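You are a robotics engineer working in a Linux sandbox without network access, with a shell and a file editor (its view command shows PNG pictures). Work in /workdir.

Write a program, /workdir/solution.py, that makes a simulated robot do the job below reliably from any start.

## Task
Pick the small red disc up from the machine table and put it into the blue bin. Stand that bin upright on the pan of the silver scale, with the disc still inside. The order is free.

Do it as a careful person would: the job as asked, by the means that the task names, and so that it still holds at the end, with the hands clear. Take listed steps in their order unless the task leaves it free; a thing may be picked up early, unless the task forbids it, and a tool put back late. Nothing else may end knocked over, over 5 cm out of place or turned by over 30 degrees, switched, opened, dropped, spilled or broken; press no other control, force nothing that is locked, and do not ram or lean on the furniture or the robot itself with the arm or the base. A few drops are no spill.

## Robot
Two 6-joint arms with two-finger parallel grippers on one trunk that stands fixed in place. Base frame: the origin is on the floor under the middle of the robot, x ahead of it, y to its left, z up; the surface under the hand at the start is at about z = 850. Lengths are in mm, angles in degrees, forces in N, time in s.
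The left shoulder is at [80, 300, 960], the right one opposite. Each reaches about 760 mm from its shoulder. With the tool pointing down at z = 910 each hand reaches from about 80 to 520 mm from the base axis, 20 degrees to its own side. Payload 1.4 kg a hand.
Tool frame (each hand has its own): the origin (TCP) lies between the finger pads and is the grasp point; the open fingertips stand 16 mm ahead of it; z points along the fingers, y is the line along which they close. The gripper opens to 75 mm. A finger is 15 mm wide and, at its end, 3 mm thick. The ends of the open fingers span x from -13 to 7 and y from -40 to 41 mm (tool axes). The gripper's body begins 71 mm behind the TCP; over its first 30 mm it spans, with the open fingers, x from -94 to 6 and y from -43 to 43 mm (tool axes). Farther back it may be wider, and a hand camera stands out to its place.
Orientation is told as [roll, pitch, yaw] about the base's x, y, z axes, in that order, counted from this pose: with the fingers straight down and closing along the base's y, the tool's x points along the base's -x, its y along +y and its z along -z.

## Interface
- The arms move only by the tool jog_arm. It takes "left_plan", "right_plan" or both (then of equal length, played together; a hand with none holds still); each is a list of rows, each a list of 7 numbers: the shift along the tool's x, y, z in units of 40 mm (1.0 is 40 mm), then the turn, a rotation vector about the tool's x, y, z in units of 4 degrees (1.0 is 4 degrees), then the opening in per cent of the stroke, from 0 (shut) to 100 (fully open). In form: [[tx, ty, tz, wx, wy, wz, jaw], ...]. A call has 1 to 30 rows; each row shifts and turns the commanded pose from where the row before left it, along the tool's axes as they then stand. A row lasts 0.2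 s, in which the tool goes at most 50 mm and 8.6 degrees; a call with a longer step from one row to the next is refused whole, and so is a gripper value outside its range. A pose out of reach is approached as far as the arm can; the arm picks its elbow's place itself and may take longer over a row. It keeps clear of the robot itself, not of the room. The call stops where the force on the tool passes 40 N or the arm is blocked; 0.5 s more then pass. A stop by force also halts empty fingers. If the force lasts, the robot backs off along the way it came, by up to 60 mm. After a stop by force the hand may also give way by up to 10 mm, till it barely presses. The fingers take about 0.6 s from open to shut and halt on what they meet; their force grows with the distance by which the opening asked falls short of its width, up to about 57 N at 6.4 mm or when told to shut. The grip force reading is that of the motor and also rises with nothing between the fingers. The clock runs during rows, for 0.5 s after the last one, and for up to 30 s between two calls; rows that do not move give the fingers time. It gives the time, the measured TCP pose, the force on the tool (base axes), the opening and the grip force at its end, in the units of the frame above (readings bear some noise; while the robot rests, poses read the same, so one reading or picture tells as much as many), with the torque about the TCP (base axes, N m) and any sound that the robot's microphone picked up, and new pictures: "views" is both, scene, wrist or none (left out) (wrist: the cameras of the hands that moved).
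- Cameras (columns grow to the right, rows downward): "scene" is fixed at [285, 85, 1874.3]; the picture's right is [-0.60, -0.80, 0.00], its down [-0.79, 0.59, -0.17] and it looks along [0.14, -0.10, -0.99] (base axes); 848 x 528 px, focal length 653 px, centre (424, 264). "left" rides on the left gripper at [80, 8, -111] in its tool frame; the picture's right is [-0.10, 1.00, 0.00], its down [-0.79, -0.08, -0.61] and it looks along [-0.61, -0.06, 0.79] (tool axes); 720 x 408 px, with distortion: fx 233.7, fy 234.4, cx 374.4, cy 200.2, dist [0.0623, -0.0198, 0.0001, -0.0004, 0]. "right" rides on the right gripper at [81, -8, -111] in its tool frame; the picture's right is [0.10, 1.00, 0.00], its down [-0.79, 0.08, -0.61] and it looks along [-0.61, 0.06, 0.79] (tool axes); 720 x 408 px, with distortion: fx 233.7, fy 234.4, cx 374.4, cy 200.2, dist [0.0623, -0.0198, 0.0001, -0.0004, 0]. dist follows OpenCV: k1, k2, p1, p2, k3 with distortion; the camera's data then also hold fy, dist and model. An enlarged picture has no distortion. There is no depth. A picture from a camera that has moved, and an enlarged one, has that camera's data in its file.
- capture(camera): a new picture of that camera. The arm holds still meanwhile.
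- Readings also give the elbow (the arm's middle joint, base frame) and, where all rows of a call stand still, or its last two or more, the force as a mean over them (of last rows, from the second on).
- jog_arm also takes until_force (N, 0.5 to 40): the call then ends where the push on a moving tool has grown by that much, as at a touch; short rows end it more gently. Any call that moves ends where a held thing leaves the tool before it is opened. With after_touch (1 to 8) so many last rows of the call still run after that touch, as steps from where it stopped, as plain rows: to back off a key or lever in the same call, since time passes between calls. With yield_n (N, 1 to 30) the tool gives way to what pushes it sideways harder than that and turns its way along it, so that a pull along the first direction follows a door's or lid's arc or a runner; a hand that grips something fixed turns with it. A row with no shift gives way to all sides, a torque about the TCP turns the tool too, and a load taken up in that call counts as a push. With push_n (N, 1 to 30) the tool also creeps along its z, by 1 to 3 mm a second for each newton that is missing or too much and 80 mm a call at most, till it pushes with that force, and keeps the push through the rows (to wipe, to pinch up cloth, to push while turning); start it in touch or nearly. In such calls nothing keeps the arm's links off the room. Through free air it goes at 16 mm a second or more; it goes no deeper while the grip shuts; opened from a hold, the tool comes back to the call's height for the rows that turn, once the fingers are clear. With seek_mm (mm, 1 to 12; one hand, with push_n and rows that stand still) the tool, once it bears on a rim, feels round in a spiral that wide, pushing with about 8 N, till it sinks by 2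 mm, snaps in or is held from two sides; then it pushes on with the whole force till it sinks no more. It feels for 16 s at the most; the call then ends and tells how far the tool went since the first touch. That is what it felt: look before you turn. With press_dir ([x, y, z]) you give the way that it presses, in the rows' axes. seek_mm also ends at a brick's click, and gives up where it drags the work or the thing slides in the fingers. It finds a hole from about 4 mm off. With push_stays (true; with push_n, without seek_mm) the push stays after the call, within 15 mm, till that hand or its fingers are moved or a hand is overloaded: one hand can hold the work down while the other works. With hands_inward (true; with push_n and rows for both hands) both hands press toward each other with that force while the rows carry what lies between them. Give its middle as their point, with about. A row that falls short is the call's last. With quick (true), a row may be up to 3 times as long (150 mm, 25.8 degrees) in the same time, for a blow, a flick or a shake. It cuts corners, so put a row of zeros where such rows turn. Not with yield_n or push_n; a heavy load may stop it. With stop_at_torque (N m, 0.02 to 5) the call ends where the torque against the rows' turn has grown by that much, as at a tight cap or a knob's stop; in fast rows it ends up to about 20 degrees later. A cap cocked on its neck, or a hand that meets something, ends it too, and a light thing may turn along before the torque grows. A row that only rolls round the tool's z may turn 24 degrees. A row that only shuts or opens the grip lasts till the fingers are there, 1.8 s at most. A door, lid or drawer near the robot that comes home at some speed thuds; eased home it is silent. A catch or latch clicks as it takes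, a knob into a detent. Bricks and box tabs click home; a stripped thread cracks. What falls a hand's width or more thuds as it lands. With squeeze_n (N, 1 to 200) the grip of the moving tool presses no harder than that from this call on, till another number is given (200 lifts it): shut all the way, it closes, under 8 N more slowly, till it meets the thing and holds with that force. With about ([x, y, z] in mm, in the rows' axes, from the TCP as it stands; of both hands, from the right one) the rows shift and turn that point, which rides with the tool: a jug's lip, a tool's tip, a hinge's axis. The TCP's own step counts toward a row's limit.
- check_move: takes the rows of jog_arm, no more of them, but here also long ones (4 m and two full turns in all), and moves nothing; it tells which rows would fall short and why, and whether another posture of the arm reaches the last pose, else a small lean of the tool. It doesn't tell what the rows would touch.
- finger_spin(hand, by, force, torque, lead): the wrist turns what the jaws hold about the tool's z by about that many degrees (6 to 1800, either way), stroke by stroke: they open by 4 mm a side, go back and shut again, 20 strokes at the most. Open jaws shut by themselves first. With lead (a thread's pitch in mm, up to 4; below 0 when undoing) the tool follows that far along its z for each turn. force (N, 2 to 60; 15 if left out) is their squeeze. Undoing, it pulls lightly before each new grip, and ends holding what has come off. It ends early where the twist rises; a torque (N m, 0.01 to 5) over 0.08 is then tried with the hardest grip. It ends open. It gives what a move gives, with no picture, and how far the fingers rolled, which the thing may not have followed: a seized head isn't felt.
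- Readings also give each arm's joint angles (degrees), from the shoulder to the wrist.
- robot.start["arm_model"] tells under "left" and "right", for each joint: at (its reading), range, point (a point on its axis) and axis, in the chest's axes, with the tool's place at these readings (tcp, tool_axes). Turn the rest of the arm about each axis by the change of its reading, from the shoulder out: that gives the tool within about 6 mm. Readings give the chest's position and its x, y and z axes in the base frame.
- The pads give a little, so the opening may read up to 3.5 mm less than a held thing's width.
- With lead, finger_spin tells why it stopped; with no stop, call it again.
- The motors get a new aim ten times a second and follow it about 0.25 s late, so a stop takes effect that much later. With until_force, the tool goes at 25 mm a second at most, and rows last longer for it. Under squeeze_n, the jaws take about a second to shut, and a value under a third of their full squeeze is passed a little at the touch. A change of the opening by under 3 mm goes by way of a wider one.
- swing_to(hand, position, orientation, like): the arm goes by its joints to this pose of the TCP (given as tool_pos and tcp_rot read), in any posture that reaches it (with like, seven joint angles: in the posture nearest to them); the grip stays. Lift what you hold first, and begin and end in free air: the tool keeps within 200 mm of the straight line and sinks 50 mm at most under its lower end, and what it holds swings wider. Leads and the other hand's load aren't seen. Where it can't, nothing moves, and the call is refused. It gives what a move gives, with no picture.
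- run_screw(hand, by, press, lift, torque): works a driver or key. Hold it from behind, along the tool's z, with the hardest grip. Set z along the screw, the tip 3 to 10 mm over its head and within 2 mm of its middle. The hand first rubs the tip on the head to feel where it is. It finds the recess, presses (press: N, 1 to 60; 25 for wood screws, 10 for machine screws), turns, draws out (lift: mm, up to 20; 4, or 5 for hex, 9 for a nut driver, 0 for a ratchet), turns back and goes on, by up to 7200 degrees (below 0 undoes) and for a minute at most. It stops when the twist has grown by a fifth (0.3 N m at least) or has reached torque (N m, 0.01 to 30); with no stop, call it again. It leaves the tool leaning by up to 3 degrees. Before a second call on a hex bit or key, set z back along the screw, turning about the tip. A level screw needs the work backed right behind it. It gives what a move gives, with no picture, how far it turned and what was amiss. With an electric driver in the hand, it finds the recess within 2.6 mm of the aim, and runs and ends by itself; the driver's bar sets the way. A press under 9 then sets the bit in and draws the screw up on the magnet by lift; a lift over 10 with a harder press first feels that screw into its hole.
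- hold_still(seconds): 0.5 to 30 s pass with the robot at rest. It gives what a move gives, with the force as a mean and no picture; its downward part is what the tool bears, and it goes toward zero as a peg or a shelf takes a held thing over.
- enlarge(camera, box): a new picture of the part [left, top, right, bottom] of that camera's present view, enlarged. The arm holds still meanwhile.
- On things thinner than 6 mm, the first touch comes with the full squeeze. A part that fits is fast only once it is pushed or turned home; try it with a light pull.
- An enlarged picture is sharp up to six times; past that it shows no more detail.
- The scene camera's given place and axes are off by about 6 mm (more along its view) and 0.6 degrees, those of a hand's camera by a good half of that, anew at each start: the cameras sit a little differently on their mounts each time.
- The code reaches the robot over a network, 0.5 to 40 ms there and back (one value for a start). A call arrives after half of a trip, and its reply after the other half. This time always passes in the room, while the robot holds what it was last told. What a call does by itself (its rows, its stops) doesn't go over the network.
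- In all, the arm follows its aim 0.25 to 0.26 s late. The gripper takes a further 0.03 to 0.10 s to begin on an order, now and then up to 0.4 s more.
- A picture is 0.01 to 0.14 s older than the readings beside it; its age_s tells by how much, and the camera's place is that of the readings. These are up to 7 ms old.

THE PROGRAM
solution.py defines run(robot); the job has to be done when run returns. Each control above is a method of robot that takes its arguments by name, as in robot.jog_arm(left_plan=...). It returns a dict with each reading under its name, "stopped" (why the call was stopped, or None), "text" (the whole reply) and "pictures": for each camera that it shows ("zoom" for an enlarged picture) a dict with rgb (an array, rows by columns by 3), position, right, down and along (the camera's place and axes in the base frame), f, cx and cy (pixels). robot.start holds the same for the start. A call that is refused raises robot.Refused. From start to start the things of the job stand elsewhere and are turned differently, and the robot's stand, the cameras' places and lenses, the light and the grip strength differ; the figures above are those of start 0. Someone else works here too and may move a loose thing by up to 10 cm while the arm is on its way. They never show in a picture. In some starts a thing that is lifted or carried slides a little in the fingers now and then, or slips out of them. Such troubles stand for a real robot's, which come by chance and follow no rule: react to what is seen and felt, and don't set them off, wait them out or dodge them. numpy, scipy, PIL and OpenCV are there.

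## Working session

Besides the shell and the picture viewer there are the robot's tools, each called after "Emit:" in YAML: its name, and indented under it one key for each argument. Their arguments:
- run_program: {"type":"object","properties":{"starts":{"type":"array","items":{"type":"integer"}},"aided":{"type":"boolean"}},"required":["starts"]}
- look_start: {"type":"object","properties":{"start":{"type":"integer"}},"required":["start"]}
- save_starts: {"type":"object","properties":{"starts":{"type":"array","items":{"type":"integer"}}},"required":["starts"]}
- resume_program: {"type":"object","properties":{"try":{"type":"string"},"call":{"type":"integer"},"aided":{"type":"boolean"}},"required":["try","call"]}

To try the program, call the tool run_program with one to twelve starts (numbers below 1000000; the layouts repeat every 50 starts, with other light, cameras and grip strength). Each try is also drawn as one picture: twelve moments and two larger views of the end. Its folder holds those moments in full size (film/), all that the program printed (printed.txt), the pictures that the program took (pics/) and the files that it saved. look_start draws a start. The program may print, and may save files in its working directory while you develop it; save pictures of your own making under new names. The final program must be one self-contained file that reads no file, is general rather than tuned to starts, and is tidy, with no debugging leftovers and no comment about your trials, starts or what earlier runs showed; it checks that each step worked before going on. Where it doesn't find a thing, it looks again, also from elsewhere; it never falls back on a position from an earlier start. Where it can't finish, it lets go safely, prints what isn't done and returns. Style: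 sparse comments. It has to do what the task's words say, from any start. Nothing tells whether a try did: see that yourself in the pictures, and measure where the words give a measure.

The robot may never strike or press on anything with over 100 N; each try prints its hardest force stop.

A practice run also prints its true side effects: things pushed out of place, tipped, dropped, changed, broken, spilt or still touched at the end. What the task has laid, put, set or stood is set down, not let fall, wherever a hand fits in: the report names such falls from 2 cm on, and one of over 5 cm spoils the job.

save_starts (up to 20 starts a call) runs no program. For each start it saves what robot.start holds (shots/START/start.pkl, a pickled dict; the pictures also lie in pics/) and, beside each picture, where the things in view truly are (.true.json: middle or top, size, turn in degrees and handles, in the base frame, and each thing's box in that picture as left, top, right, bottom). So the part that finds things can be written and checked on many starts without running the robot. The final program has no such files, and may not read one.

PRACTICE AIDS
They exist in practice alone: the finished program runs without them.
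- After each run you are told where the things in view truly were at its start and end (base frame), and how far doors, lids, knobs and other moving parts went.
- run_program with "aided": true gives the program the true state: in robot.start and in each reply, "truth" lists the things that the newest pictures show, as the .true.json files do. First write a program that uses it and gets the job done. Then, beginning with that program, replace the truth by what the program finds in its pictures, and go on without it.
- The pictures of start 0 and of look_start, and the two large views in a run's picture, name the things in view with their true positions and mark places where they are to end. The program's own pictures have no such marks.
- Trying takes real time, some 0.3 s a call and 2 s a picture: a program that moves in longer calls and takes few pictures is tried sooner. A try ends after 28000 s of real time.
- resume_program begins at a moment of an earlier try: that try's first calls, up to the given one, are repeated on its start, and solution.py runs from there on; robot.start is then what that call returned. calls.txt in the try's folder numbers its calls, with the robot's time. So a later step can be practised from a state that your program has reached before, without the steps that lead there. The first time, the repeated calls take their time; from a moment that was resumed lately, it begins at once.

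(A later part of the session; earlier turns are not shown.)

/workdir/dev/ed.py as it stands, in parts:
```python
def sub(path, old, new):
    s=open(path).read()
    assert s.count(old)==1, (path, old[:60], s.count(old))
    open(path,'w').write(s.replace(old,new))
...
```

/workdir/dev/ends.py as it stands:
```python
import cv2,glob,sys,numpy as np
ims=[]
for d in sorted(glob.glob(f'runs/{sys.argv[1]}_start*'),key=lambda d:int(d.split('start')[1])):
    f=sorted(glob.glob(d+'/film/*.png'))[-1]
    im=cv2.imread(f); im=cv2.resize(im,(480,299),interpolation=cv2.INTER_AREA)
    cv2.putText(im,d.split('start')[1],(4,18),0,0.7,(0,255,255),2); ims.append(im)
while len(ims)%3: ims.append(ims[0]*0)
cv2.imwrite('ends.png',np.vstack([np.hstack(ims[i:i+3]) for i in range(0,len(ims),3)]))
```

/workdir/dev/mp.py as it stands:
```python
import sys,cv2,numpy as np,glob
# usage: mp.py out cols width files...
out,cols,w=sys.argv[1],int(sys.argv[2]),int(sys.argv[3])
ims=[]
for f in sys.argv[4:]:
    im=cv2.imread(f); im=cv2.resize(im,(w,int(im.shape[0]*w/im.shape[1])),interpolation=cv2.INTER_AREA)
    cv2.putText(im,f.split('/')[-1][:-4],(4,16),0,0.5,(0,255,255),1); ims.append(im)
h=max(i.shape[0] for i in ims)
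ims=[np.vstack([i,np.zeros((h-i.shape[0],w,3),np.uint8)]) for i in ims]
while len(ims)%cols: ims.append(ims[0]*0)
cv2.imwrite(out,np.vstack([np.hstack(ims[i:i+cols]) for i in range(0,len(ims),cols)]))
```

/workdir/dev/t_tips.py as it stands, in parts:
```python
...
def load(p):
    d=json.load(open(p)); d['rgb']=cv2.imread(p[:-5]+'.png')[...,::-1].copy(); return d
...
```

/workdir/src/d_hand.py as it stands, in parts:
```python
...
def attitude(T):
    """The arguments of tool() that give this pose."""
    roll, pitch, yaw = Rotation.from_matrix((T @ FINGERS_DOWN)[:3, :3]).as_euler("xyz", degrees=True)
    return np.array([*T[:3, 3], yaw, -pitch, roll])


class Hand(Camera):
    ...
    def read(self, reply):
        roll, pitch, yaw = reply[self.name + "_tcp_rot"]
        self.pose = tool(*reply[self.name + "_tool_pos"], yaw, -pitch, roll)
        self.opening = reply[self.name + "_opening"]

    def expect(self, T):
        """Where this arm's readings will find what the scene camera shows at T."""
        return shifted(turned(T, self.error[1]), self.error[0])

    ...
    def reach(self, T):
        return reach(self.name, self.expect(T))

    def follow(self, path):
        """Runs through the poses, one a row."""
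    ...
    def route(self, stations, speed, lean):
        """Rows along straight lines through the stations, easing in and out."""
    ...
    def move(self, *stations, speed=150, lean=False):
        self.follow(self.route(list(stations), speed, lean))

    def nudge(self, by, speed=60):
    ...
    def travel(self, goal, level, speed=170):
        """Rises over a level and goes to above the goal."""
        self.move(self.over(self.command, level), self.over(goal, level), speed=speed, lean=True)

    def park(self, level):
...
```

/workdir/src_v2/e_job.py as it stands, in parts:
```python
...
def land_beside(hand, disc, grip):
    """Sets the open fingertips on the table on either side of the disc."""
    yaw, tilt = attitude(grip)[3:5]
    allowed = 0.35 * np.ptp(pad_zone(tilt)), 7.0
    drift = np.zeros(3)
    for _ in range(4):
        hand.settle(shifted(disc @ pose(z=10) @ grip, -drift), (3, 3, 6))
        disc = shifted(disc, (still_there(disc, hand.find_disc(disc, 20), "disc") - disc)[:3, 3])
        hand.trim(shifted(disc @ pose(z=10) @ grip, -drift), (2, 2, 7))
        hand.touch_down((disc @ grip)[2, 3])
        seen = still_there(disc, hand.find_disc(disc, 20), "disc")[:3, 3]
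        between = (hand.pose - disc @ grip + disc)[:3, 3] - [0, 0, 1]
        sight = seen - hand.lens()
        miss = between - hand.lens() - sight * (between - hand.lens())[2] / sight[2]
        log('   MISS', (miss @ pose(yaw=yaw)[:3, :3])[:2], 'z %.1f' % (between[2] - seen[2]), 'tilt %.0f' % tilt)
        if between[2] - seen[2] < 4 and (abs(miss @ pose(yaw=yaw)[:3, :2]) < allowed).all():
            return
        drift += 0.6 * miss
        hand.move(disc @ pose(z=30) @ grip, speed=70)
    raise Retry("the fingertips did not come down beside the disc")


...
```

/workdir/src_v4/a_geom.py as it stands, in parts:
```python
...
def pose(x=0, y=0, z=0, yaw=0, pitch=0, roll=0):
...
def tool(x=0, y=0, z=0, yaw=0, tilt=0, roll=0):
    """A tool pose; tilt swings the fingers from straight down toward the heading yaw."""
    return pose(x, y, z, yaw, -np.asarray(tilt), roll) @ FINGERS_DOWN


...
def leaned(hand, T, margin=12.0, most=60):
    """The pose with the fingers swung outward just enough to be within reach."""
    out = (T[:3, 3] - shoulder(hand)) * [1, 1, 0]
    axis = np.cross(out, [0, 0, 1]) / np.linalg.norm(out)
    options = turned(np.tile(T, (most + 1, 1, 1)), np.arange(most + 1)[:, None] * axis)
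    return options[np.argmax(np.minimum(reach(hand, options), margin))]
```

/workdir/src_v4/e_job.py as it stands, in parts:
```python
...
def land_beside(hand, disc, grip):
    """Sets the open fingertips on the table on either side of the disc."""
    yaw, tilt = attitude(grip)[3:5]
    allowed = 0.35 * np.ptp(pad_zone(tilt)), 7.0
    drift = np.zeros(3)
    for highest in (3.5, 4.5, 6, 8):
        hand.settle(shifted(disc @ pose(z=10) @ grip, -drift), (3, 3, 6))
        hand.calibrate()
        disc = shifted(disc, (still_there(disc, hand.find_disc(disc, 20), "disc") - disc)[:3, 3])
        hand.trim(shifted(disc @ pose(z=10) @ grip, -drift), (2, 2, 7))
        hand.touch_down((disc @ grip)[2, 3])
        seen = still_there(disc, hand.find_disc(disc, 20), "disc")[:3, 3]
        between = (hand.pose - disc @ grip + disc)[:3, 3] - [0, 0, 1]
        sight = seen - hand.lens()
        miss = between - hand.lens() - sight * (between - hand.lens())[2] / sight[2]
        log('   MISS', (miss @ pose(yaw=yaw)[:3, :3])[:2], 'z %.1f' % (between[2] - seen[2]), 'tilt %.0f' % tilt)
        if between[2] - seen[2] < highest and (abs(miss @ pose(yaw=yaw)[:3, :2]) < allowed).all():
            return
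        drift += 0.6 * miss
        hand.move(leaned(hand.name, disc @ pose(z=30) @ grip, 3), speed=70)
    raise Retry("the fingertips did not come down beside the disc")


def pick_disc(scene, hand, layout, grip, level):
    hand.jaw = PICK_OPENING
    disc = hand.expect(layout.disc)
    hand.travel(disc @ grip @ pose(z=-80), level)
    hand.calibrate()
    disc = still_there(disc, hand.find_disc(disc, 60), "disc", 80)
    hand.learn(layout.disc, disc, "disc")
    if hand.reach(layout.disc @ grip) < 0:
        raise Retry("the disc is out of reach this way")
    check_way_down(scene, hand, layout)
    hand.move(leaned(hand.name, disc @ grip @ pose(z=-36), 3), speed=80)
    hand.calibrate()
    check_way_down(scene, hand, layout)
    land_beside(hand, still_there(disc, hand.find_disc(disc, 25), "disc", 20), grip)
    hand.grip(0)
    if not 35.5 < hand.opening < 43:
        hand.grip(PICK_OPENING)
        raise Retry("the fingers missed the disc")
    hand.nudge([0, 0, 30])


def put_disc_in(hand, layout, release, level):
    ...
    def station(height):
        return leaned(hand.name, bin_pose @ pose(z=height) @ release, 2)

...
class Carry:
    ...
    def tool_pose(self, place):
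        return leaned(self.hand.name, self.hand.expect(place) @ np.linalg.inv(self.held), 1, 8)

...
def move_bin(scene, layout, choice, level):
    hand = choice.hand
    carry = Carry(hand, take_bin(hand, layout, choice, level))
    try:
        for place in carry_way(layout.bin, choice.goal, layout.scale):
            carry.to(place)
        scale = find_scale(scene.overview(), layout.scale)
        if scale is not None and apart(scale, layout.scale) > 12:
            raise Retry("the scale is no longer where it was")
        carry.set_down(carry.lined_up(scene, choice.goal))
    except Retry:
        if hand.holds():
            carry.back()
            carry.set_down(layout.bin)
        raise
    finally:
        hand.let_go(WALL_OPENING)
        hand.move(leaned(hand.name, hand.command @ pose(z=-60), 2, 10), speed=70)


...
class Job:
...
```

```bash
cd /workdir && python dev/ends.py 031; cat runs/031_start24016/calls.txt | sed -n 50,134p | tr '\n' ';'; ls runs/031_start24016/pics | grep -v json | tr '\n' ' '
```

```text
50 63.4 s enlarge;51 65.5 s jog_arm;52 65.5 s enlarge;53 65.6 s enlarge;54 67.0 s jog_arm;55 68.8 s jog_arm;56 70.3 s jog_arm;57 71.3 s jog_arm;58 71.3 s enlarge;59 74.5 s jog_arm;60 75.5 s jog_arm;61 75.5 s enlarge;62 78.6 s jog_arm;63 78.6 s enlarge;64 81.7 s jog_arm;65 81.7 s enlarge;66 84.4 s jog_arm;67 84.5 s enlarge;68 87.2 s jog_arm;69 87.3 s enlarge;70 88.6 s jog_arm;71 88.6 s enlarge;72 89.1 s capture;73 91.0 s enlarge;74 92.8 s jog_arm;75 93.7 s jog_arm;76 94.9 s jog_arm;77 95.6 s jog_arm;78 97.3 s jog_arm;79 102.1 s jog_arm;80 103.0 s jog_arm;81 104.0 s jog_arm;82 104.9 s jog_arm;83 105.8 s jog_arm;84 106.8 s jog_arm;85 108.5 s jog_arm;86 110.3 s jog_arm;87 113.7 s jog_arm;88 114.4 s swing_to;89 114.4 s capture;90 116.3 s enlarge;91 121.2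 s enlarge;92 127.4 s jog_arm;93 127.4 s enlarge;94 127.5 s enlarge;95 129.6 s jog_arm;96 129.7 s enlarge;97 129.7 s enlarge;98 131.7 s jog_arm;99 132.7 s jog_arm;100 132.7 s enlarge;101 134.2 s jog_arm;102 135.1 s jog_arm;103 136.9 s jog_arm;104 138.2 s jog_arm;105 139.2 s jog_arm;106 139.2 s enlarge;107 141.1 s jog_arm;108 142.1 s jog_arm;109 142.1 s enlarge;110 143.8 s jog_arm;111 144.8 s jog_arm;112 144.8 s enlarge;113 146.8 s jog_arm;114 146.9 s enlarge;115 149.0 s jog_arm;116 149.0 s enlarge;117 150.9 s jog_arm;118 151.0 s enlarge;119 153.5 s jog_arm;120 154.4 s jog_arm;121 154.5 s enlarge;122 155.0 s capture;123 156.8 s enlarge;124 158.3 s jog_arm;125 159.7 s jog_arm;126 160.6 s jog_arm;127 161.6 s jog_arm;128 162.5 s jog_arm;129 164.2 s jog_arm;130 166.0 s jog_arm;131 169.2 s jog_arm;132 169.2 s capture;133 171.2 s enlarge;134 176.5 s enlarge;000_left.png 000_right.png 000_scene.png 004_scene.png 005_zoom.png 006_zoom.png 009_zoom.png 010_zoom.png 011_scene.png 012_zoom.png 014_zoom.png 015_scene.png 016_zoom.png 017_zoom.png 020_zoom.png 021_zoom.png 027_zoom.png 032_zoom.png 035_zoom.png 039_zoom.png 042_zoom.png 049_scene.png 050_zoom.png 051_zoom.png 054_zoom.png 055_zoom.png 058_zoom.png 059_zoom.png 061_zoom.png 062_zoom.png 068_zoom.png 072_zoom.png 074_zoom.png 077_zoom.png 079_zoom.png 082_zoom.png 084_zoom.png 085_scene.png 086_zoom.png 106_scene.png 107_zoom.png 108_zoom.png 111_zoom.png 112_zoom.png 115_zoom.png 116_zoom.png 119_zoom.png 126_zoom.png 129_zoom.png 133_zoom.png 135_zoom.png 137_zoom.png 139_zoom.png 143_zoom.png 144_scene.png 145_zoom.png 155_scene.png 156_zoom.png 157_zoom.png 
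```

View /workdir/runs/031_start21005/film.png

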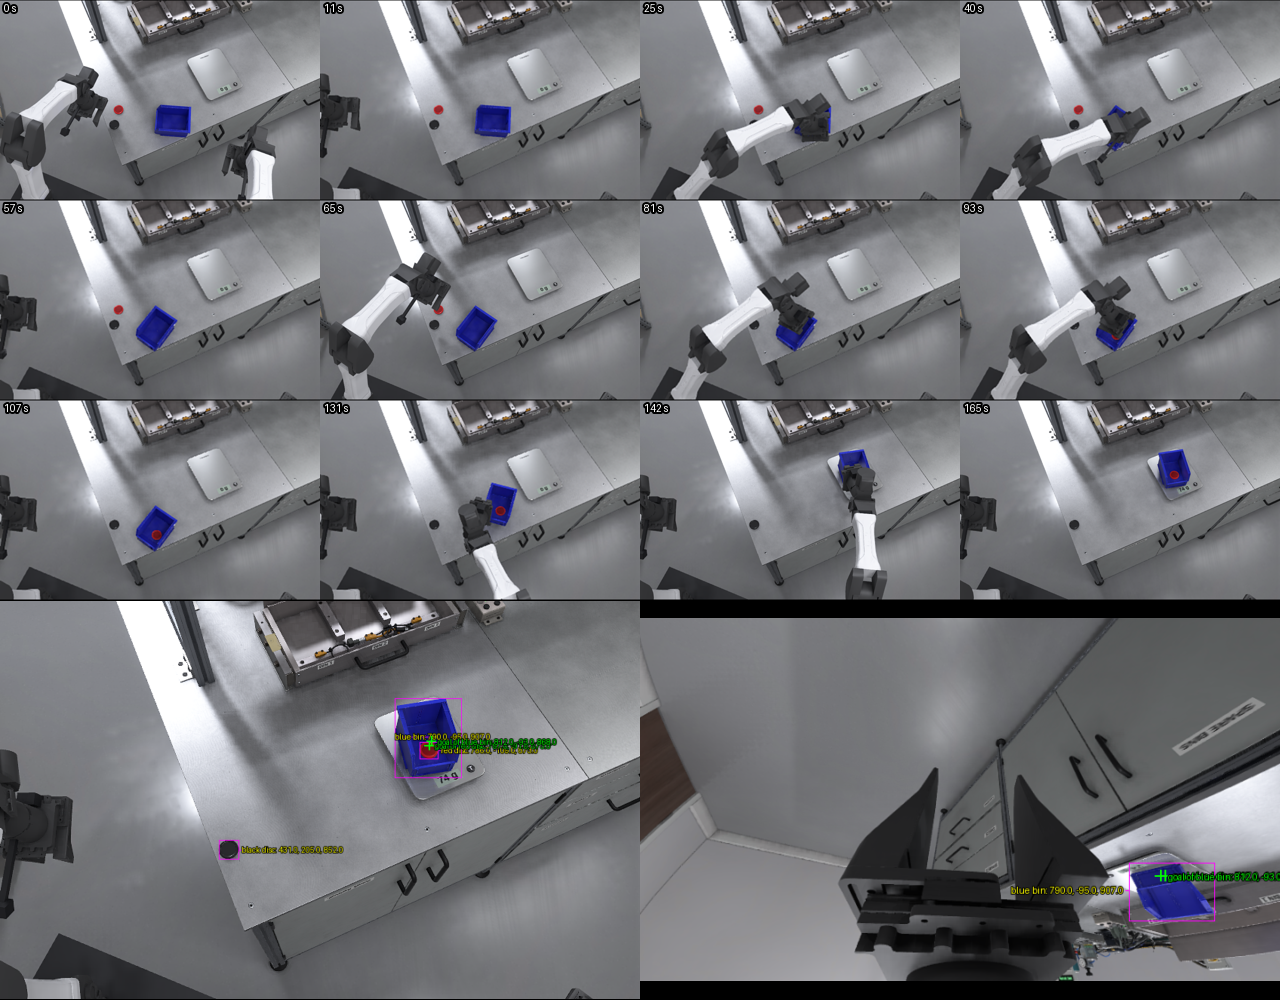

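View /workdir/runs/031_start24016/film.png

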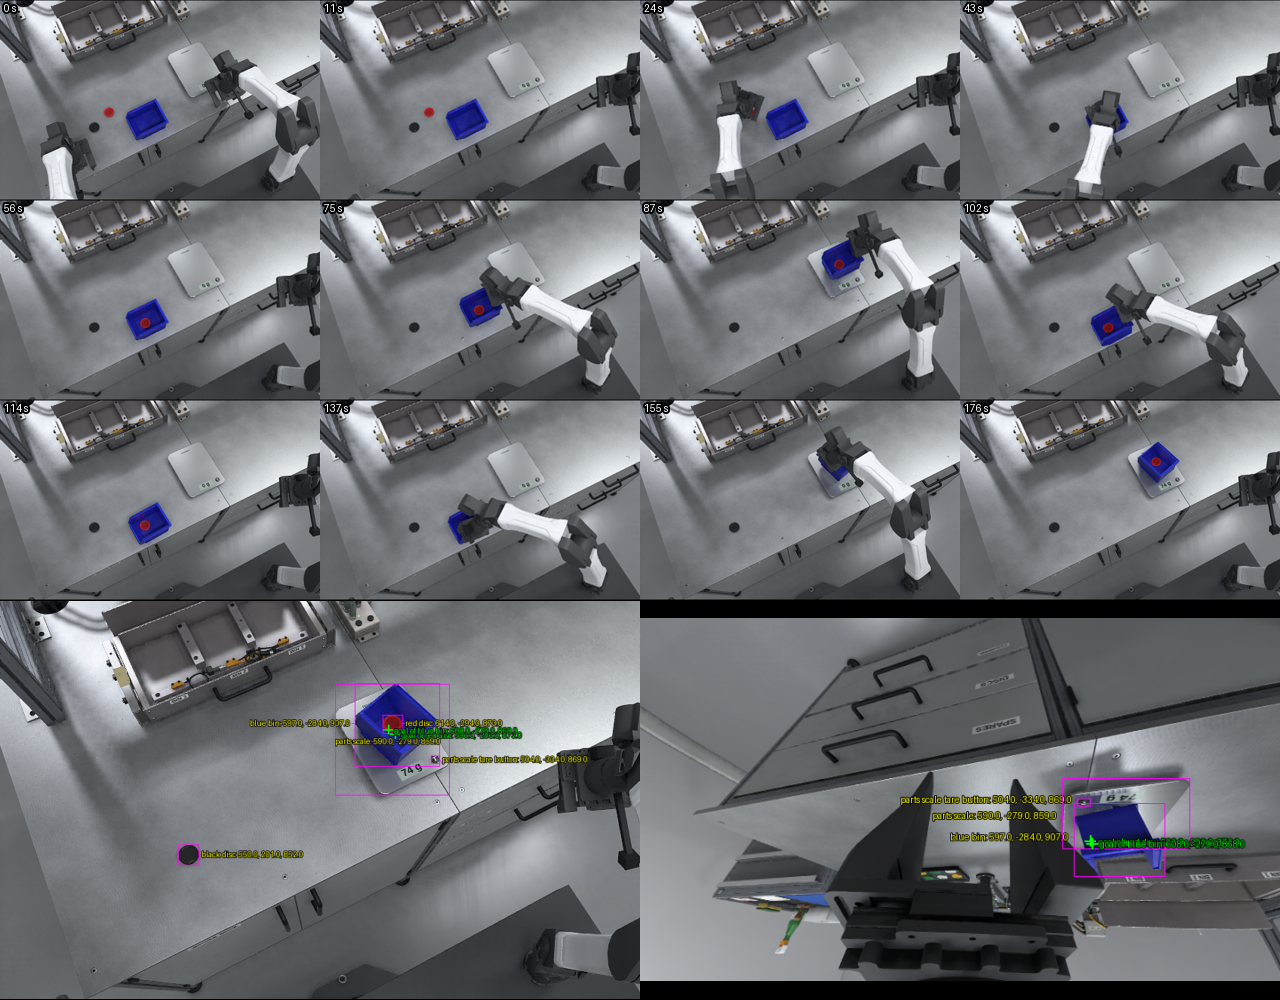

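```bash
cd /workdir && cp solution.py final_58b19.py && cat dev/shim.py && cat dev/mk.sh && dev/mk.sh src/e_job.py dev/shim.py && grep -n "log(" src/d_hand.py | head -20
```

```text
_run=run
def run(robot):
    for n in ('scene','left','right'):
        if n not in robot.start.get('pictures',{}):
            r=robot.capture(camera=n); robot.start.setdefault('pictures',{})[n]=r['pictures'][n]
    _run(robot)
#!/bin/bash
cd /workdir; cat src/a_geom.py src/b_plan.py src/c_vision.py src/d_hand.py dev/dbg.py "$@" > solution.py
19:    log('   upright %.2f' % fit.match)
85:        log('bin', self.name, fit.pose[:3, 3], lean_of(fit.pose), '%.1f %.2f %.0f' % (yaw_of(fit.pose), fit.match, fit.length), len(fits))
103:            log('search', self.name, fit.pose[:3, 3], lean_of(fit.pose), ['%.0f %.2f' % (yaw_of(f.pose), f.match) for f in fits], '%.0f' % fit.length)
162:        log('   offset', *error)
185:            log('  ', self.name, 't', reply['time_s'], len(rows), 'cmd', attitude(self.command), 'err', attitude(self.pose) - attitude(self.command), 'm%.0f' % reach(self.name, self.command), 'F', reply[self.name + '_force'], 'op', self.opening, reply[self.name + '_grasp_force'], reply['stopped'] or '', [(k, v) for k, v in reply.items() if k not in STD and 'allow' not in k and 'mean' not in k] or '')
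281:                log('   SWING', attitude(self.pose) - attitude(self.command))
306:            log('nolens', self.name)
312:        log('lens', self.name, error, 'op', self.opening, 'blue', BLUENESS[-2:])
```

Emit:
run_program:
  starts: [24016]
  aided: true

```text
start 24016: the program ran to its end; ended at 113 s after 85 calls; force stops 0; side effects: none; picture: runs/032_start24016/film.png
truly, at the start (base frame, mm): red disc middle [582.0, 124.0, 852.0], turned 71.0 degrees; blue bin middle [471.0, 7.0, 889.0], turned -179.0 degrees; parts scale pan top [608.0, -279.0, 868.0], turned -90.0 degrees; parts scale tare button middle [504.0, -334.0, 869.0], slid to -0.0 (shut 0.0, open 2.0); black disc middle [550.0, 201.0, 852.0], turned -90.0 degrees; parts scale middle [590.0, -279.0, 859.0], turned -90.0 degrees; first cupboard door middle [409.0, 231.0, 470.0], turned to 0.0 degrees (shut 0.0, open 110.0)
truly, at the end (base frame, mm): red disc middle [621.0, -267.0, 873.0], turned 120.0 degrees; blue bin middle [613.0, -276.0, 907.0], turned -180.0 degrees; parts scale pan top [608.0, -279.0, 868.0], turned -90.0 degrees; parts scale tare button middle [504.0, -334.0, 869.0], slid to -0.0 (shut 0.0, open 2.0); parts scale middle [590.0, -279.0, 859.0], turned -90.0 degrees; black disc middle [550.0, 201.0, 852.0], turned -90.0 degrees
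truly, parts that move: parts scale tare button slides from 0 (shut) to 2 (open) mm: -0 at the start, -0 to -0 on the way, -0 at the end; first cupboard door turns from 0 (shut) to 110 (open) degrees: 0 at the start, 0 to 0 on the way, 0 at the end; bin drawer slides from 0 (shut) to 170 (open) mm: 0 at the start, 0 to 0 on the way, 0 at the end; second cupboard door turns from 0 (shut) to 110 (open) degrees: 0 at the start, 0 to 0 on the way, 0 at the end
Done: the bin stands on the pan of the scale with the disc inside.
```

```bash
cd /workdir && md5sum solution.py final_58b19.py && ls runs/032_start24016 && grep -n "right" runs/032_start24016/log.txt | cut -c1-210 | tail -32
```

```text
5b3ad789e6cb672cb81424c19adb23c9  solution.py
58b19a622fddef40451c186c1a6a9e95  final_58b19.py
calls.txt
film
film.png
fits.pkl
log.txt
pics
printed.txt
solution.py
53:bin right [469.4 -12.2 836.1] [-4.7  3.7] -177.3 0.80 412 2
54:   right t 65.2 5 cmd [475.9 -69.8 890.7   5.2  26.0  -5.0] err [ 0.6  0.5  6.1 -0.2  0.7 -0.0] m78 F [-6.0, -4.1, -0.1] op 56.0 0.1  
55:nolens right
56:bin right [471.5  -8.8 836.1] [-4.4  4.3] -177.1 0.71 406 2
57:   right t 66.7 2 cmd [477.9 -67.5 884.8   5.2  26.0  -5.0] err [ 1.1  0.2  5.8 -0.2  0.8  0.1] m77 F [0.3, 0.5, 1.9] op 56.0 0.1  
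59:   right t 68.5 4 cmd [477.9 -67.5 884.8   5.2  26.0  -5.0] err [ 5.9  6.3  9.7 -0.8  1.9  1.8] m77 F [0.3, -0.5, 2.6] op 5.6 54.0  
60:   right t 70.0 5 cmd [476.4 -66.3 940.5   4.7  27.7  -4.1] err [ -2.6  -1.4 -11.7   0.1  -1.8  -0.5] m62 F [4.6, 3.4, -0.9] op 5.6 53.6  
61:   right t 71.0 2 cmd [478.7 -65.1 951.1   4.7  27.7  -4.1] err [-2.7 -1.0 -9.8  0.1 -1.4 -0.3] m55 F [-1.1, -0.9, -2.9] op 5.6 54.1  
62:bin right [467.6 -14.1 885.2] [-8.8  5.3] -177.1 0.80 399 5
64:   right t 74.0 5 cmd [ 495.7 -127.0  934.3    2.3   27.5   -0.4] err [-4.2 -1.3 -9.2  0.4 -1.3 -1.5] m81 F [9.0, 5.1, 0.4] op 5.6 54.3  
65:   right t 74.9 2 cmd [ 499.5 -125.8  942.6    2.3   27.5   -0.4] err [-4.2 -1.5 -8.7  0.3 -0.7 -1.3] m74 F [-1.9, -0.6, -2.0] op 5.6 54.2  
66:bin right [488.1 -72.6 880.1] [-6.5  5.1] -177.9 0.80 396 5
68:   right t 78.0 5 cmd [ 520.4 -184.0  934.0    2.2   27.5   -0.2] err [-3.1 -0.8 -4.1  0.2 -1.0 -0.5] m79 F [-2.3, -0.4, -0.7] op 5.6 53.9  
69:bin right [ 509.8 -129.6  876.4] [-5.9  5.4] -177.7 0.81 407 5
71:   right t 81.1 5 cmd [ 544.8 -240.6  934.3    2.0   27.6    0.1] err [-3.6 -0.5 -0.9  0.2 -0.5 -0.6] m69 F [-6.3, -0.2, -3.1] op 5.4 53.6  
72:bin right [ 534.1 -186.2  880.1] [-5.8  4.8] -177.7 0.80 410 5
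74:   right t 84.3 5 cmd [ 569.6 -296.9  934.2    1.8   27.6    0.2] err [-3.4 -0.2 -0.8  0.1 -0.6 -0.7] m50 F [-7.2, 0.3, -1.5] op 5.4 53.9  
75:bin right [ 559.4 -242.1  880.2] [-5.8  4.9] -178.0 0.81 410 5
77:   right t 87.3 5 cmd [ 594.2 -353.8  934.1    1.6   27.5    0.2] err [-4.0  0.7 -0.3  0.2 -0.6 -0.6] m25 F [-8.4, 2.0, -3.3] op 5.4 53.7  
78:bin right [ 583.4 -298.4  880.7] [-5.9  5.1] -178.2 0.86 418 2
80:   right t 89.0 2 cmd [ 604.6 -353.6  933.8    1.6   27.6    0.5] err [-4.3  0.4 -0.3  0.2 -0.5 -0.9] m15 F [-13.5, 1.3, -4.7] op 5.4 54.0  
81:bin right [ 593.5 -298.4  880.0] [-5.8  4.8] -178.1 0.86 427 2
86:   right t 93.5 3 cmd [ 613.2 -333.0  928.4    1.6   27.6    0.3] err [-5.5 -0.8 -0.6  0.3 -0.7 -0.0] m12 F [-3.4, 0.1, -1.5] op 5.4 53.7  
87:   right t 94.4 2 cmd [ 618.1 -332.2  928.9    1.6   27.6    0.3] err [-2.9 -1.3  1.3  0.2 -0.3 -0.0] m7 F [-1.7, 0.1, 0.5] op 5.4 54.1  
88:   right t 95.8 4 cmd [ 618.1 -332.2  910.4    1.6   27.6    0.3] err [-4.4 -0.9  4.5  0.1 -0.2  0.1] m14 F [-5.0, -0.3, 0.3] op 5.9 54.3  
89:   right t 96.8 2 cmd [ 618.1 -332.2  905.4    1.6   27.6    0.3] err [-2.9 -0.8  9.6  0.1  0.4 -0.0] m16 F [6.6, -1.5, 4.3] op 5.9 54.3  
90:   right t 97.7 2 cmd [ 618.1 -332.2  900.4    1.6   27.6    0.3] err [-1.8 -0.9 12.5 -0.0  0.7  0.2] m18 F [-6.7, 0.1, 2.2] op 5.9 53.8  
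91:   right t 98.7 2 cmd [ 618.1 -332.2  895.4    1.6   27.6    0.3] err [-0.1  0.2 16.2 -0.0  1.3  0.5] m19 F [1.9, -0.4, 4.3] op 5.9 54.1  
93:   right t 100.4 4 cmd [ 618.1 -332.2  895.4    1.6   27.6    0.3] err [-1.0  0.4  5.1 -0.1  0.0  0.7] m19 F [0.1, -0.4, 0.3] op 55.9 0.1  
94:   right t 102.2 6 cmd [ 590.4 -333.3  948.6    1.6   27.6    0.3] err [ 0.7  1.8 -7.6 -0.1 -0.4  0.5] m24 F [12.5, -0.8, 2.8] op 55.9 0.0  
95:   right t 105.2 12 cmd [ 270.0 -440.0 1000.0  -20.0   10.0   -0.0] err [ 2.3 -1.4 -0.9 -0.0  0.3 -0.5] m33 F [2.6, 0.2, 1.0] op 55.9 0.1  
98:   upright 0.95
```

```bash
cd /workdir/runs/031_start24016/pics && python - <<'E'
import json
for n in ('062','068','072','074','077','079','082','084'):
    d=json.load(open(n+'_zoom.json')); print(n,d['position'],d['along'])
E
python /workdir/dev/mp.py /workdir/m16.png 4 380 062_zoom.png 068_zoom.png 072_zoom.png 074_zoom.png 077_zoom.png 079_zoom.png 082_zoom.png 084_zoom.png 085_scene.png 086_zoom.png 106_scene.png 107_zoom.png
```

```text
062 [355.1, -77.7, 962.0] [0.8937, 0.0653, -0.444]
068 [355.3, -75.7, 1008.0] [0.884, 0.0715, -0.4619]
072 [375.2, -136.7, 1002.6] [0.8923, 0.0771, -0.4449]
074 [396.5, -194.1, 997.6] [0.8907, 0.0749, -0.4484]
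077 [419.5, -250.8, 997.6] [0.8936, 0.0768, -0.4421]
079 [445.1, -306.7, 998.1] [0.896, 0.0774, -0.4372]
082 [469.1, -363.2, 997.7] [0.8949, 0.077, -0.4396]
084 [481.1, -364.3, 1000.3] [0.8977, 0.0827, -0.4327]
```

View /workdir/m16.png

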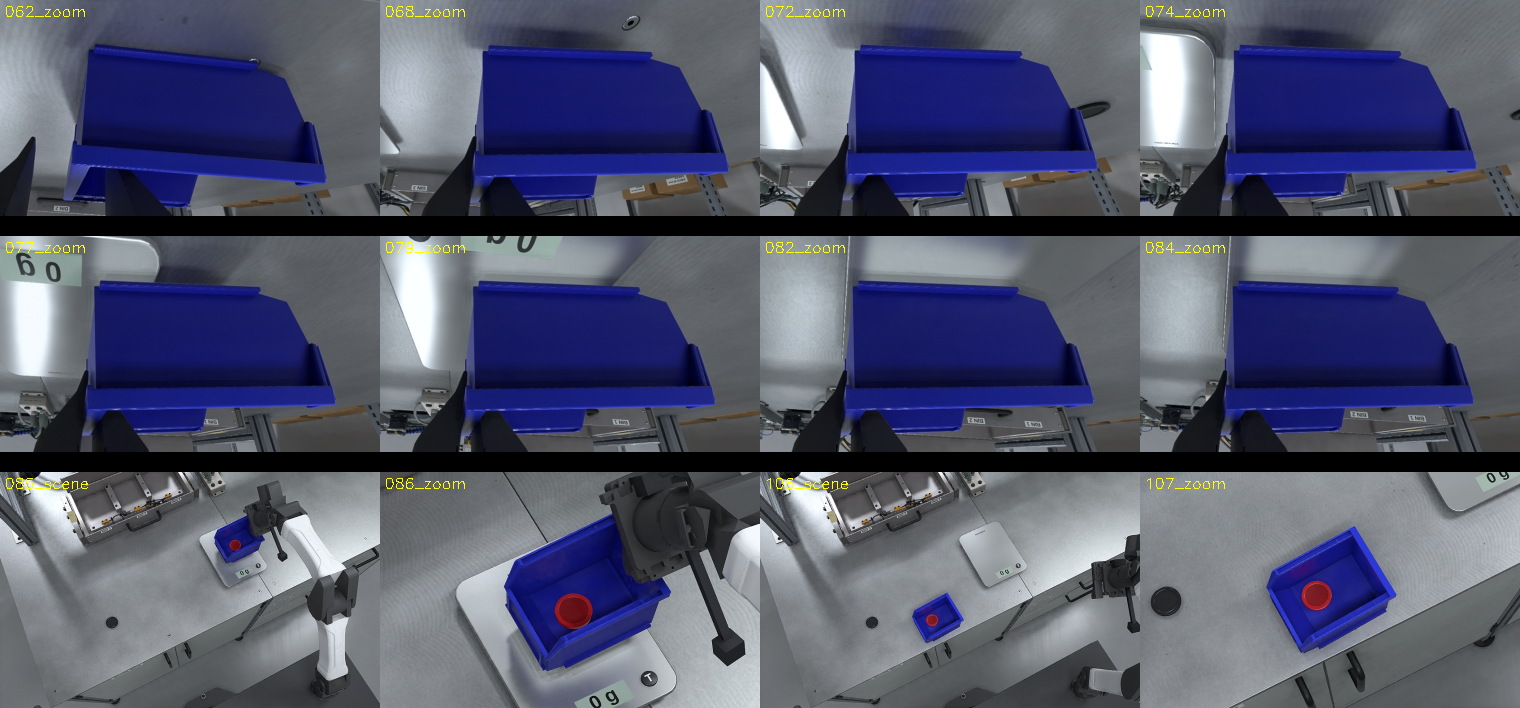

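```bash
cd /workdir && cat > solution.py <<'E'
def run(robot):
    text = robot.start.get("text", "")
    print("\n".join(l for l in text.splitlines() if not l.startswith(("left", "chest"))))
E
```

```text
(no output)
```

Emit:
resume_program:
  try: "031_start24016"
  call: 75

```text
start 24016: the program ran to its end; ended at 93 s after 0 calls; force stops 0; side effects: bin is still touched; picture: runs/033_start24016/film.png
truly, at the start (base frame, mm): red disc middle [582.0, 124.0, 852.0], turned 71.0 degrees; blue bin middle [471.0, 7.0, 889.0], turned -179.0 degrees; parts scale pan top [608.0, -279.0, 868.0], turned -90.0 degrees; parts scale tare button middle [504.0, -334.0, 869.0], slid to -0.0 (shut 0.0, open 2.0); black disc middle [550.0, 201.0, 852.0], turned -90.0 degrees; parts scale middle [590.0, -279.0, 859.0], turned -90.0 degrees; first cupboard door middle [409.0, 231.0, 470.0], turned to 0.0 degrees (shut 0.0, open 110.0)
truly, at the end (base frame, mm): red disc middle [614.0, -274.0, 894.0], turned 120.0 degrees; blue bin middle [610.0, -280.0, 929.0], turned 180.0 degrees; parts scale pan top [608.0, -279.0, 868.0], turned -90.0 degrees; parts scale middle [590.0, -279.0, 859.0], turned -90.0 degrees; parts scale tare button middle [504.0, -334.0, 869.0], slid to -0.0 (shut 0.0, open 2.0); black disc middle [550.0, 201.0, 852.0], turned -90.0 degrees
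truly, parts that move: parts scale tare button slides from 0 (shut) to 2 (open) mm: -0 at the start, -0 to -0 on the way, -0 at the end; first cupboard door turns from 0 (shut) to 110 (open) degrees: 0 at the start, 0 to 0 on the way, 0 at the end; bin drawer slides from 0 (shut) to 170 (open) mm: 0 at the start, 0 to 0 on the way, 0 at the end; second cupboard door turns from 0 (shut) to 110 (open) degrees: 0 at the start, 0 to 0 on the way, 0 at the end
time_s: 93.5
right_tool_pos: [609.1, -335.0, 911.4]
right_tcp_rot: [0.5, -23.0, 1.8]
right_force: [-4.8, 0.2, -2.3]
right_moment: [-0.04, 0.07, 0.09]
right_opening: 5.6
right_grasp_force: 54.1
right_joint angles: [-4.1, 62.5, 0.0, 25.6, 69.0, 87.2, -5.4]
right_elbow: [312.0, -318.7, 1077.7]
right joints allow a turn about the tool's z of: [120.0, -110.0]
```

Emit:
resume_program:
  try: "031_start24016"
  call: 76

```text
start 24016: the program ran to its end; ended at 94 s after 0 calls; force stops 0; side effects: bin is still touched; picture: runs/034_start24016/film.png
truly, at the start (base frame, mm): red disc middle [582.0, 124.0, 852.0], turned 71.0 degrees; blue bin middle [471.0, 7.0, 889.0], turned -179.0 degrees; parts scale pan top [608.0, -279.0, 868.0], turned -90.0 degrees; parts scale tare button middle [504.0, -334.0, 869.0], slid to -0.0 (shut 0.0, open 2.0); black disc middle [550.0, 201.0, 852.0], turned -90.0 degrees; parts scale middle [590.0, -279.0, 859.0], turned -90.0 degrees; first cupboard door middle [409.0, 231.0, 470.0], turned to 0.0 degrees (shut 0.0, open 110.0)
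truly, at the end (base frame, mm): red disc middle [633.0, -276.0, 921.0], turned 120.0 degrees; blue bin middle [626.0, -281.0, 955.0], turned 180.0 degrees; parts scale pan top [608.0, -279.0, 868.0], turned -90.0 degrees; parts scale middle [590.0, -279.0, 859.0], turned -90.0 degrees; parts scale tare button middle [504.0, -334.0, 869.0], slid to -0.0 (shut 0.0, open 2.0); black disc middle [550.0, 201.0, 852.0], turned -90.0 degrees; suction pen middle [965.0, -625.0, 933.0], turned -90.0 degrees; suction pen button middle [965.0, -625.0, 1011.0], slid to -0.0 (shut 0.0, open 3.0)
truly, parts that move: parts scale tare button slides from 0 (shut) to 2 (open) mm: -0 at the start, -0 to -0 on the way, -0 at the end; first cupboard door turns from 0 (shut) to 110 (open) degrees: 0 at the start, 0 to 0 on the way, 0 at the end; suction pen button slides from 0 (shut) to 3 (open) mm: -0 at the start, -0 to -0 on the way, -0 at the end
time_s: 94.4
right_tool_pos: [610.9, -335.2, 905.4]
right_tcp_rot: [0.6, -22.3, 1.8]
right_force: [5.7, -0.4, -3.0]
right_moment: [-0.03, 0.14, 0.07]
right_opening: 5.6
right_grasp_force: 54.1
right_joint angles: [-4.1, 67.4, 0.0, 17.2, 73.3, 87.2, -5.4]
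right_elbow: [321.0, -319.7, 1057.7]
right hand out of reach, approached as far as the arm can: row 2 (row 2: the arm can't take that pose from this posture; short by 7.0 mm and 0.0 degrees)
right joints allow a turn about the tool's z of: [30.0, -20.0]
```

Emit:
resume_program:
  try: "031_start24016"
  call: 77

```text
start 24016: the program ran to its end; ended at 95 s after 0 calls; force stops 0; side effects: bin is still touched; disc red does not stay where it was left; picture: runs/035_start24016/film.png
truly, at the start (base frame, mm): red disc middle [582.0, 124.0, 852.0], turned 71.0 degrees; blue bin middle [471.0, 7.0, 889.0], turned -179.0 degrees; parts scale pan top [608.0, -279.0, 868.0], turned -90.0 degrees; parts scale tare button middle [504.0, -334.0, 869.0], slid to -0.0 (shut 0.0, open 2.0); black disc middle [550.0, 201.0, 852.0], turned -90.0 degrees; parts scale middle [590.0, -279.0, 859.0], turned -90.0 degrees; first cupboard door middle [409.0, 231.0, 470.0], turned to 0.0 degrees (shut 0.0, open 110.0)
truly, at the end (base frame, mm): red disc middle [628.0, -275.0, 922.0], turned 120.0 degrees; blue bin middle [621.0, -280.0, 957.0], turned 180.0 degrees; parts scale pan top [608.0, -279.0, 868.0], turned -90.0 degrees; parts scale middle [590.0, -279.0, 859.0], turned -90.0 degrees; parts scale tare button middle [504.0, -334.0, 869.0], slid to -0.0 (shut 0.0, open 2.0); black disc middle [550.0, 201.0, 852.0], turned -90.0 degrees; suction pen middle [965.0, -625.0, 933.0], turned -90.0 degrees
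truly, parts that move: parts scale tare button slides from 0 (shut) to 2 (open) mm: -0 at the start, -0 to -0 on the way, -0 at the end; first cupboard door turns from 0 (shut) to 110 (open) degrees: 0 at the start, 0 to 0 on the way, 0 at the end; suction pen button slides from 0 (shut) to 3 (open) mm: -0 at the start, -0 to -0 on the way, -0 at the end
time_s: 95.2
right_tool_pos: [626.7, -336.3, 947.8]
right_tcp_rot: [-0.2, -29.6, 2.1]
right_force: [0.0, 0.0, 0.7]
right_moment: [-0.06, -0.11, 0.07]
right_opening: 5.6
right_grasp_force: 54.1
right_joint angles: [-4.1, 63.9, 0.0, 16.0, 70.6, 87.2, -5.4]
right_elbow: [314.0, -318.7, 1071.7]
right hand out of reach, approached as far as the arm can: row 1 (row 1: the arm can't take that pose from this posture; short by 4.0 mm and 0.0 degrees)
right joints allow a turn about the tool's z of: [120.0, -110.0]
```

Emit:
resume_program:
  try: "031_start24016"
  call: 78

```text
start 24016: the program ran to its end; ended at 97 s after 0 calls; force stops 0; side effects: bin is still touched; picture: runs/036_start24016/film.png
truly, at the start (base frame, mm): red disc middle [582.0, 124.0, 852.0], turned 71.0 degrees; blue bin middle [471.0, 7.0, 889.0], turned -179.0 degrees; parts scale pan top [608.0, -279.0, 868.0], turned -90.0 degrees; parts scale tare button middle [504.0, -334.0, 869.0], slid to -0.0 (shut 0.0, open 2.0); black disc middle [550.0, 201.0, 852.0], turned -90.0 degrees; parts scale middle [590.0, -279.0, 859.0], turned -90.0 degrees; first cupboard door middle [409.0, 231.0, 470.0], turned to 0.0 degrees (shut 0.0, open 110.0)
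truly, at the end (base frame, mm): red disc middle [585.0, -258.0, 874.0], turned 123.0 degrees; blue bin middle [591.0, -277.0, 909.0], turned -180.0 degrees; parts scale pan top [608.0, -279.0, 868.0], turned -90.0 degrees; parts scale middle [590.0, -279.0, 859.0], turned -90.0 degrees; parts scale tare button middle [504.0, -334.0, 869.0], slid to -0.0 (shut 0.0, open 2.0); black disc middle [550.0, 201.0, 852.0], turned -90.0 degrees
truly, parts that move: parts scale tare button slides from 0 (shut) to 2 (open) mm: -0 at the start, -0 to -0 on the way, -0 at the end; first cupboard door turns from 0 (shut) to 110 (open) degrees: 0 at the start, 0 to 0 on the way, 0 at the end; suction pen button slides from 0 (shut) to 3 (open) mm: -0 at the start, -0 to -0 on the way, -0 at the end
time_s: 96.9
right_tool_pos: [637.5, -337.7, 948.0]
right_tcp_rot: [1.6, -34.7, 0.5]
right_force: [-10.3, -1.5, 7.4]
right_moment: [0.9, 0.5, 0.32]
right_opening: 5.8
right_grasp_force: 54.1
right_joint angles: [-4.7, 53.5, 0.0, 37.9, 54.0, 85.4, -4.4]
right_elbow: [290.0, -319.7, 1112.7]
right joints allow a turn about the tool's z of: [120.0, -110.0]
```

```bash
cd /workdir && python - <<'E'
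import final_58b19 as S, numpy as np
for p,r,e in (((609.1,-335.0,911.4),(0.5,-23.0,1.8),25.6),((610.9,-335.2,905.4),(0.6,-22.3,1.8),17.2),((626.7,-336.3,947.8),(-0.2,-29.6,2.1),16.0),((637.5,-337.7,948.0),(1.6,-34.7,0.5),37.9)):
    print(e, S.reach('right',S.tool(*p,r[2],-r[1],r[0])).round(1))
E
cp final_58b19.py solution.py && cat >> solution.py <<'E'


def run(robot):
    job = Job(robot)
    job.park()
    hand = job.hands[1]
    def at(m):
        xs = np.arange(500, 760, 0.25)
        T = tool(xs, -333, 1010, 0, 35)
        return T[np.argmin(abs(reach('right', T) - m))]
    def show(tag):
        e0 = attitude(hand.pose) - attitude(hand.command)
        r = robot.hold_still(seconds=1.5)
        hand.read(r)
        e1 = attitude(hand.pose) - attitude(hand.command)
        print(tag, 'at reply', e0[[0, 2, 4]].round(1), 'later', e1[[0, 2, 4]].round(1), 'elbow', r['right_joint angles'][3], 'adrift', hand.adrift)
    hand.travel(at(40), 970)
    for speed in (60, 12):
        for a, b in ((20, 12), (14, 8), (10, 4), (6, 1)):
            hand.move(at(a), speed=15); robot.hold_still(seconds=1)
            for x, y in ((a, b), (b, a)):
                try:
                    hand.move(at(y), speed=speed)
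                except Retry as t:
                    print(t)
                show(f'v{speed} m {x}->{y}')
    hand.move(at(40), speed=15)
E
```

```text
25.6 2.6
17.2 0.1
16.0 -0.1
37.9 11.2
```

Emit:
run_program:
  starts: [24016]
  aided: true

```text
start 24016: the program ran to its end; ended at 87 s after 52 calls; force stops 0; side effects: none; picture: runs/037_start24016/film.png
truly, at the start (base frame, mm): red disc middle [582.0, 124.0, 852.0], turned 71.0 degrees; blue bin middle [471.0, 7.0, 889.0], turned -179.0 degrees; parts scale pan top [608.0, -279.0, 868.0], turned -90.0 degrees; parts scale tare button middle [504.0, -334.0, 869.0], slid to -0.0 (shut 0.0, open 2.0); black disc middle [550.0, 201.0, 852.0], turned -90.0 degrees; parts scale middle [590.0, -279.0, 859.0], turned -90.0 degrees; first cupboard door middle [409.0, 231.0, 470.0], turned to 0.0 degrees (shut 0.0, open 110.0)
truly, at the end (base frame, mm): red disc middle [582.0, 124.0, 852.0], turned 71.0 degrees; blue bin middle [471.0, 7.0, 889.0], turned -179.0 degrees; parts scale pan top [608.0, -279.0, 868.0], turned -90.0 degrees; parts scale tare button middle [504.0, -334.0, 869.0], slid to -0.0 (shut 0.0, open 2.0); parts scale middle [590.0, -279.0, 859.0], turned -90.0 degrees; black disc middle [550.0, 201.0, 852.0], turned -90.0 degrees
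truly, parts that move: parts scale tare button slides from 0 (shut) to 2 (open) mm: -0 at the start, -0 to -0 on the way, -0 at the end; first cupboard door turns from 0 (shut) to 110 (open) degrees: 0 at the start, 0 to 0 on the way, 0 at the end
v60 m 20->12 at reply [-1.4  6.9  0.8] later [-1.4  6.8  0.8] elbow 39.3 adrift False
v60 m 12->20 at reply [ -1.8 -11.7  -1.5] later [ -1.7 -11.6  -1.5] elbow 46.7 adrift False
v60 m 14->8 at reply [-1.4  4.8  0.3] later [-1.5  4.1  0.2] elbow 33.9 adrift False
v60 m 8->14 at reply [ -1.5 -12.1  -1.6] later [ -1.8 -12.7  -1.6] elbow 41.7 adrift False
v60 m 10->4 at reply [-3.7 -4.3 -1.3] later [-1.7 -5.6 -1. ] elbow 28.2 adrift False
v60 m 4->10 at reply [2.5 0.7 0.7] later [0.5 0.7 0.3] elbow 36.7 adrift False
v60 m 6->1 at reply [-3.3 -3.1 -1.2] later [-0.7 -5.7 -0.9] elbow 19.0 adrift False
v60 m 1->6 at reply [2.9 2.7 1. ] later [-1.1  2.1  0.3] elbow 32.8 adrift False
v12 m 20->12 at reply [-1.7  3.7  0.4] later [-1.7  3.7  0.4] elbow 39.7 adrift False
v12 m 12->20 at reply [-0.1 -6.8 -0.8] later [-0.2 -6.9 -0.8] elbow 46.1 adrift False
v12 m 14->8 at reply [-0.5  5.7  0.6] later [-0.5  5.5  0.5] elbow 33.9 adrift False
v12 m 8->14 at reply [-0.  -8.2 -1. ] later [-0.  -8.4 -1. ] elbow 40.9 adrift False
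v12 m 10->4 at reply [-3.  -1.4 -0.9] later [-0.6  0.  -0.2] elbow 27.7 adrift False
v12 m 4->10 at reply [ 1.  -8.8 -0.7] later [ 1.4 -5.9 -0.4] elbow 36.6 adrift False
v12 m 6->1 at reply [-4.6 -9.2 -2.2] later [-0.6 -8.8 -1.3] elbow 19.5 adrift False
v12 m 1->6 at reply [2.  8.6 1.6] later [1.  5.2 0.9] elbow 31.5 adrift False
```

```bash
cd /workdir && rm -rf src_v5 && cp -r src src_v5 && python - <<'E'
exec(open('dev/ed.py').read())
sub(D,"""        self.follow(self.route(list(stations), speed, lean))
""","""        \"\"\"Goes through the stations, leaning a little rather than stretching fully, where the arm would swing.\"\"\"
        self.follow(self.route([leaned(self.name, T, 4, 12) for T in stations], speed, lean))
""")
sub(E,"hand.move(leaned(hand.name, disc @ pose(z=30) @ grip, 3), speed=70)","hand.move(disc @ pose(z=30) @ grip, speed=70)")
sub(E,"hand.move(leaned(hand.name, disc @ grip @ pose(z=-36), 3), speed=80)","hand.move(disc @ grip @ pose(z=-36), speed=80)")
sub(E,"return leaned(hand.name, bin_pose @ pose(z=height) @ release, 2)","return bin_pose @ pose(z=height) @ release")
sub(E,"return leaned(self.hand.name, self.hand.expect(place) @ np.linalg.inv(self.held), 1, 8)","return self.hand.expect(place) @ np.linalg.inv(self.held)")
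sub(E,"hand.move(leaned(hand.name, hand.command @ pose(z=-60), 2, 10), speed=70)","hand.move(hand.command @ pose(z=-60), speed=70)")
E
grep -n "leaned" src/*.py | cut -c1-170; diff -r src_v5 src | head -60; dev/mk.sh src/e_job.py dev/shim.py; python -c "import solution"; cat dev/brief.py | head -30
```

```text
src/a_geom.py:214:def leaned(hand, T, margin=12.0, most=60):
src/d_hand.py:147:        self.rest = leaned(name, tool(270, 440 * HANDS[name], 1000, 20 * HANDS[name], 10))
src/d_hand.py:205:            fine = np.array([attitude(leaned(self.name, tool(*key))) for key in fine])
src/d_hand.py:217:        self.follow(self.route([leaned(self.name, T, 4, 12) for T in stations], speed, lean))
src/d_hand.py:262:        """The pose raised, and leaned where need be, till all of the hand is over a level."""
src/d_hand.py:263:        raised = leaned(self.name, T)
src/d_hand.py:267:            raised = leaned(self.name, T)
diff -r src_v5/d_hand.py src/d_hand.py
216c216,217
<         self.follow(self.route(list(stations), speed, lean))
---
>         """Goes through the stations, leaning a little rather than stretching fully, where the arm would swing."""
>         self.follow(self.route([leaned(self.name, T, 4, 12) for T in stations], speed, lean))
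diff -r src_v5/e_job.py src/e_job.py
39c39
<         hand.move(leaned(hand.name, disc @ pose(z=30) @ grip, 3), speed=70)
---
>         hand.move(disc @ pose(z=30) @ grip, speed=70)
53c53
<     hand.move(leaned(hand.name, disc @ grip @ pose(z=-36), 3), speed=80)
---
>     hand.move(disc @ grip @ pose(z=-36), speed=80)
67c67
<         return leaned(hand.name, bin_pose @ pose(z=height) @ release, 2)
---
>         return bin_pose @ pose(z=height) @ release
172c172
<         return leaned(self.hand.name, self.hand.expect(place) @ np.linalg.inv(self.held), 1, 8)
---
>         return self.hand.expect(place) @ np.linalg.inv(self.held)
234c234
<         hand.move(leaned(hand.name, hand.command @ pose(z=-60), 2, 10), speed=70)
---
>         hand.move(hand.command @ pose(z=-60), speed=70)
import sys,re,glob,numpy as np
num=lambda s:[float(x) for x in re.findall(r'-?\d+\.?\d*',s)]
for r in sorted(sum((glob.glob('runs/'+a+'*') for a in sys.argv[1:]),[])):
    try: L=open(r+'/log.txt').read().split('\n')
    except FileNotFoundError: continue
    out=[]; bm=[]; dm=[]; last=None; F=0; sm=[]; lens=0; sc=[]
    for l in L:
        if l.startswith('bin '): bm.append(num(l)[6])
        elif l.startswith('disc ') and 'scene' not in l: dm.append(num(l)[6])
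        elif l.startswith('lens'): lens+=1
        elif l.startswith('search'): sm.append(max(num(x)[1] for x in re.findall(r"'([^']*)'",l)))
        elif l.startswith('SURVEY'):
            n=num(l); cur=np.array([n[0:2],n[5:7]])
            if last is not None and out and out[-1].startswith('R:'): out[-1]+='(bin %.0f disc %.0f)'%tuple(np.linalg.norm(cur-last,axis=1))
            last=cur; off=n[-1]
        elif l.startswith('STEP'): out.append(' '.join(l.split()[1:4]))
        elif l.startswith('RETRY'): out.append('R:'+l[6:50].replace(' is no longer where it was',' moved'))
        elif 'offset' in l: n=num(l); out.append('o%.0f/%.0f'%(np.linalg.norm(n[:3]),np.linalg.norm(n[3:])))
        elif 'HELD' in l:
            n=num(l)
            if np.linalg.norm(n[:3])>6 or np.linalg.norm(n[3:])>5: out.append('H%.0f/%.0f'%(np.linalg.norm(n[:3]),np.linalg.norm(n[3:])))
        elif 'MISS' in l: out.append('m(%.0f %.0f z%.0f)'%tuple(num(l)[:3]))
        elif 'SWING' in l or 'out of reach' in l: out.append('SWING' if 'SWING' in l else 'OOR')
        if ' F [' in l: F=max(F,np.linalg.norm(num(l.split(' F [')[1])[:3]))
    print(r[5:],'|',' '.join(out),'| off %.0f bin>=%.2f disc>=%.2f search>=%.2f F%.0f lens%d'%(off,min(bm,default=0),min(dm,default=0),min(sm,default=0),F,lens))
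```

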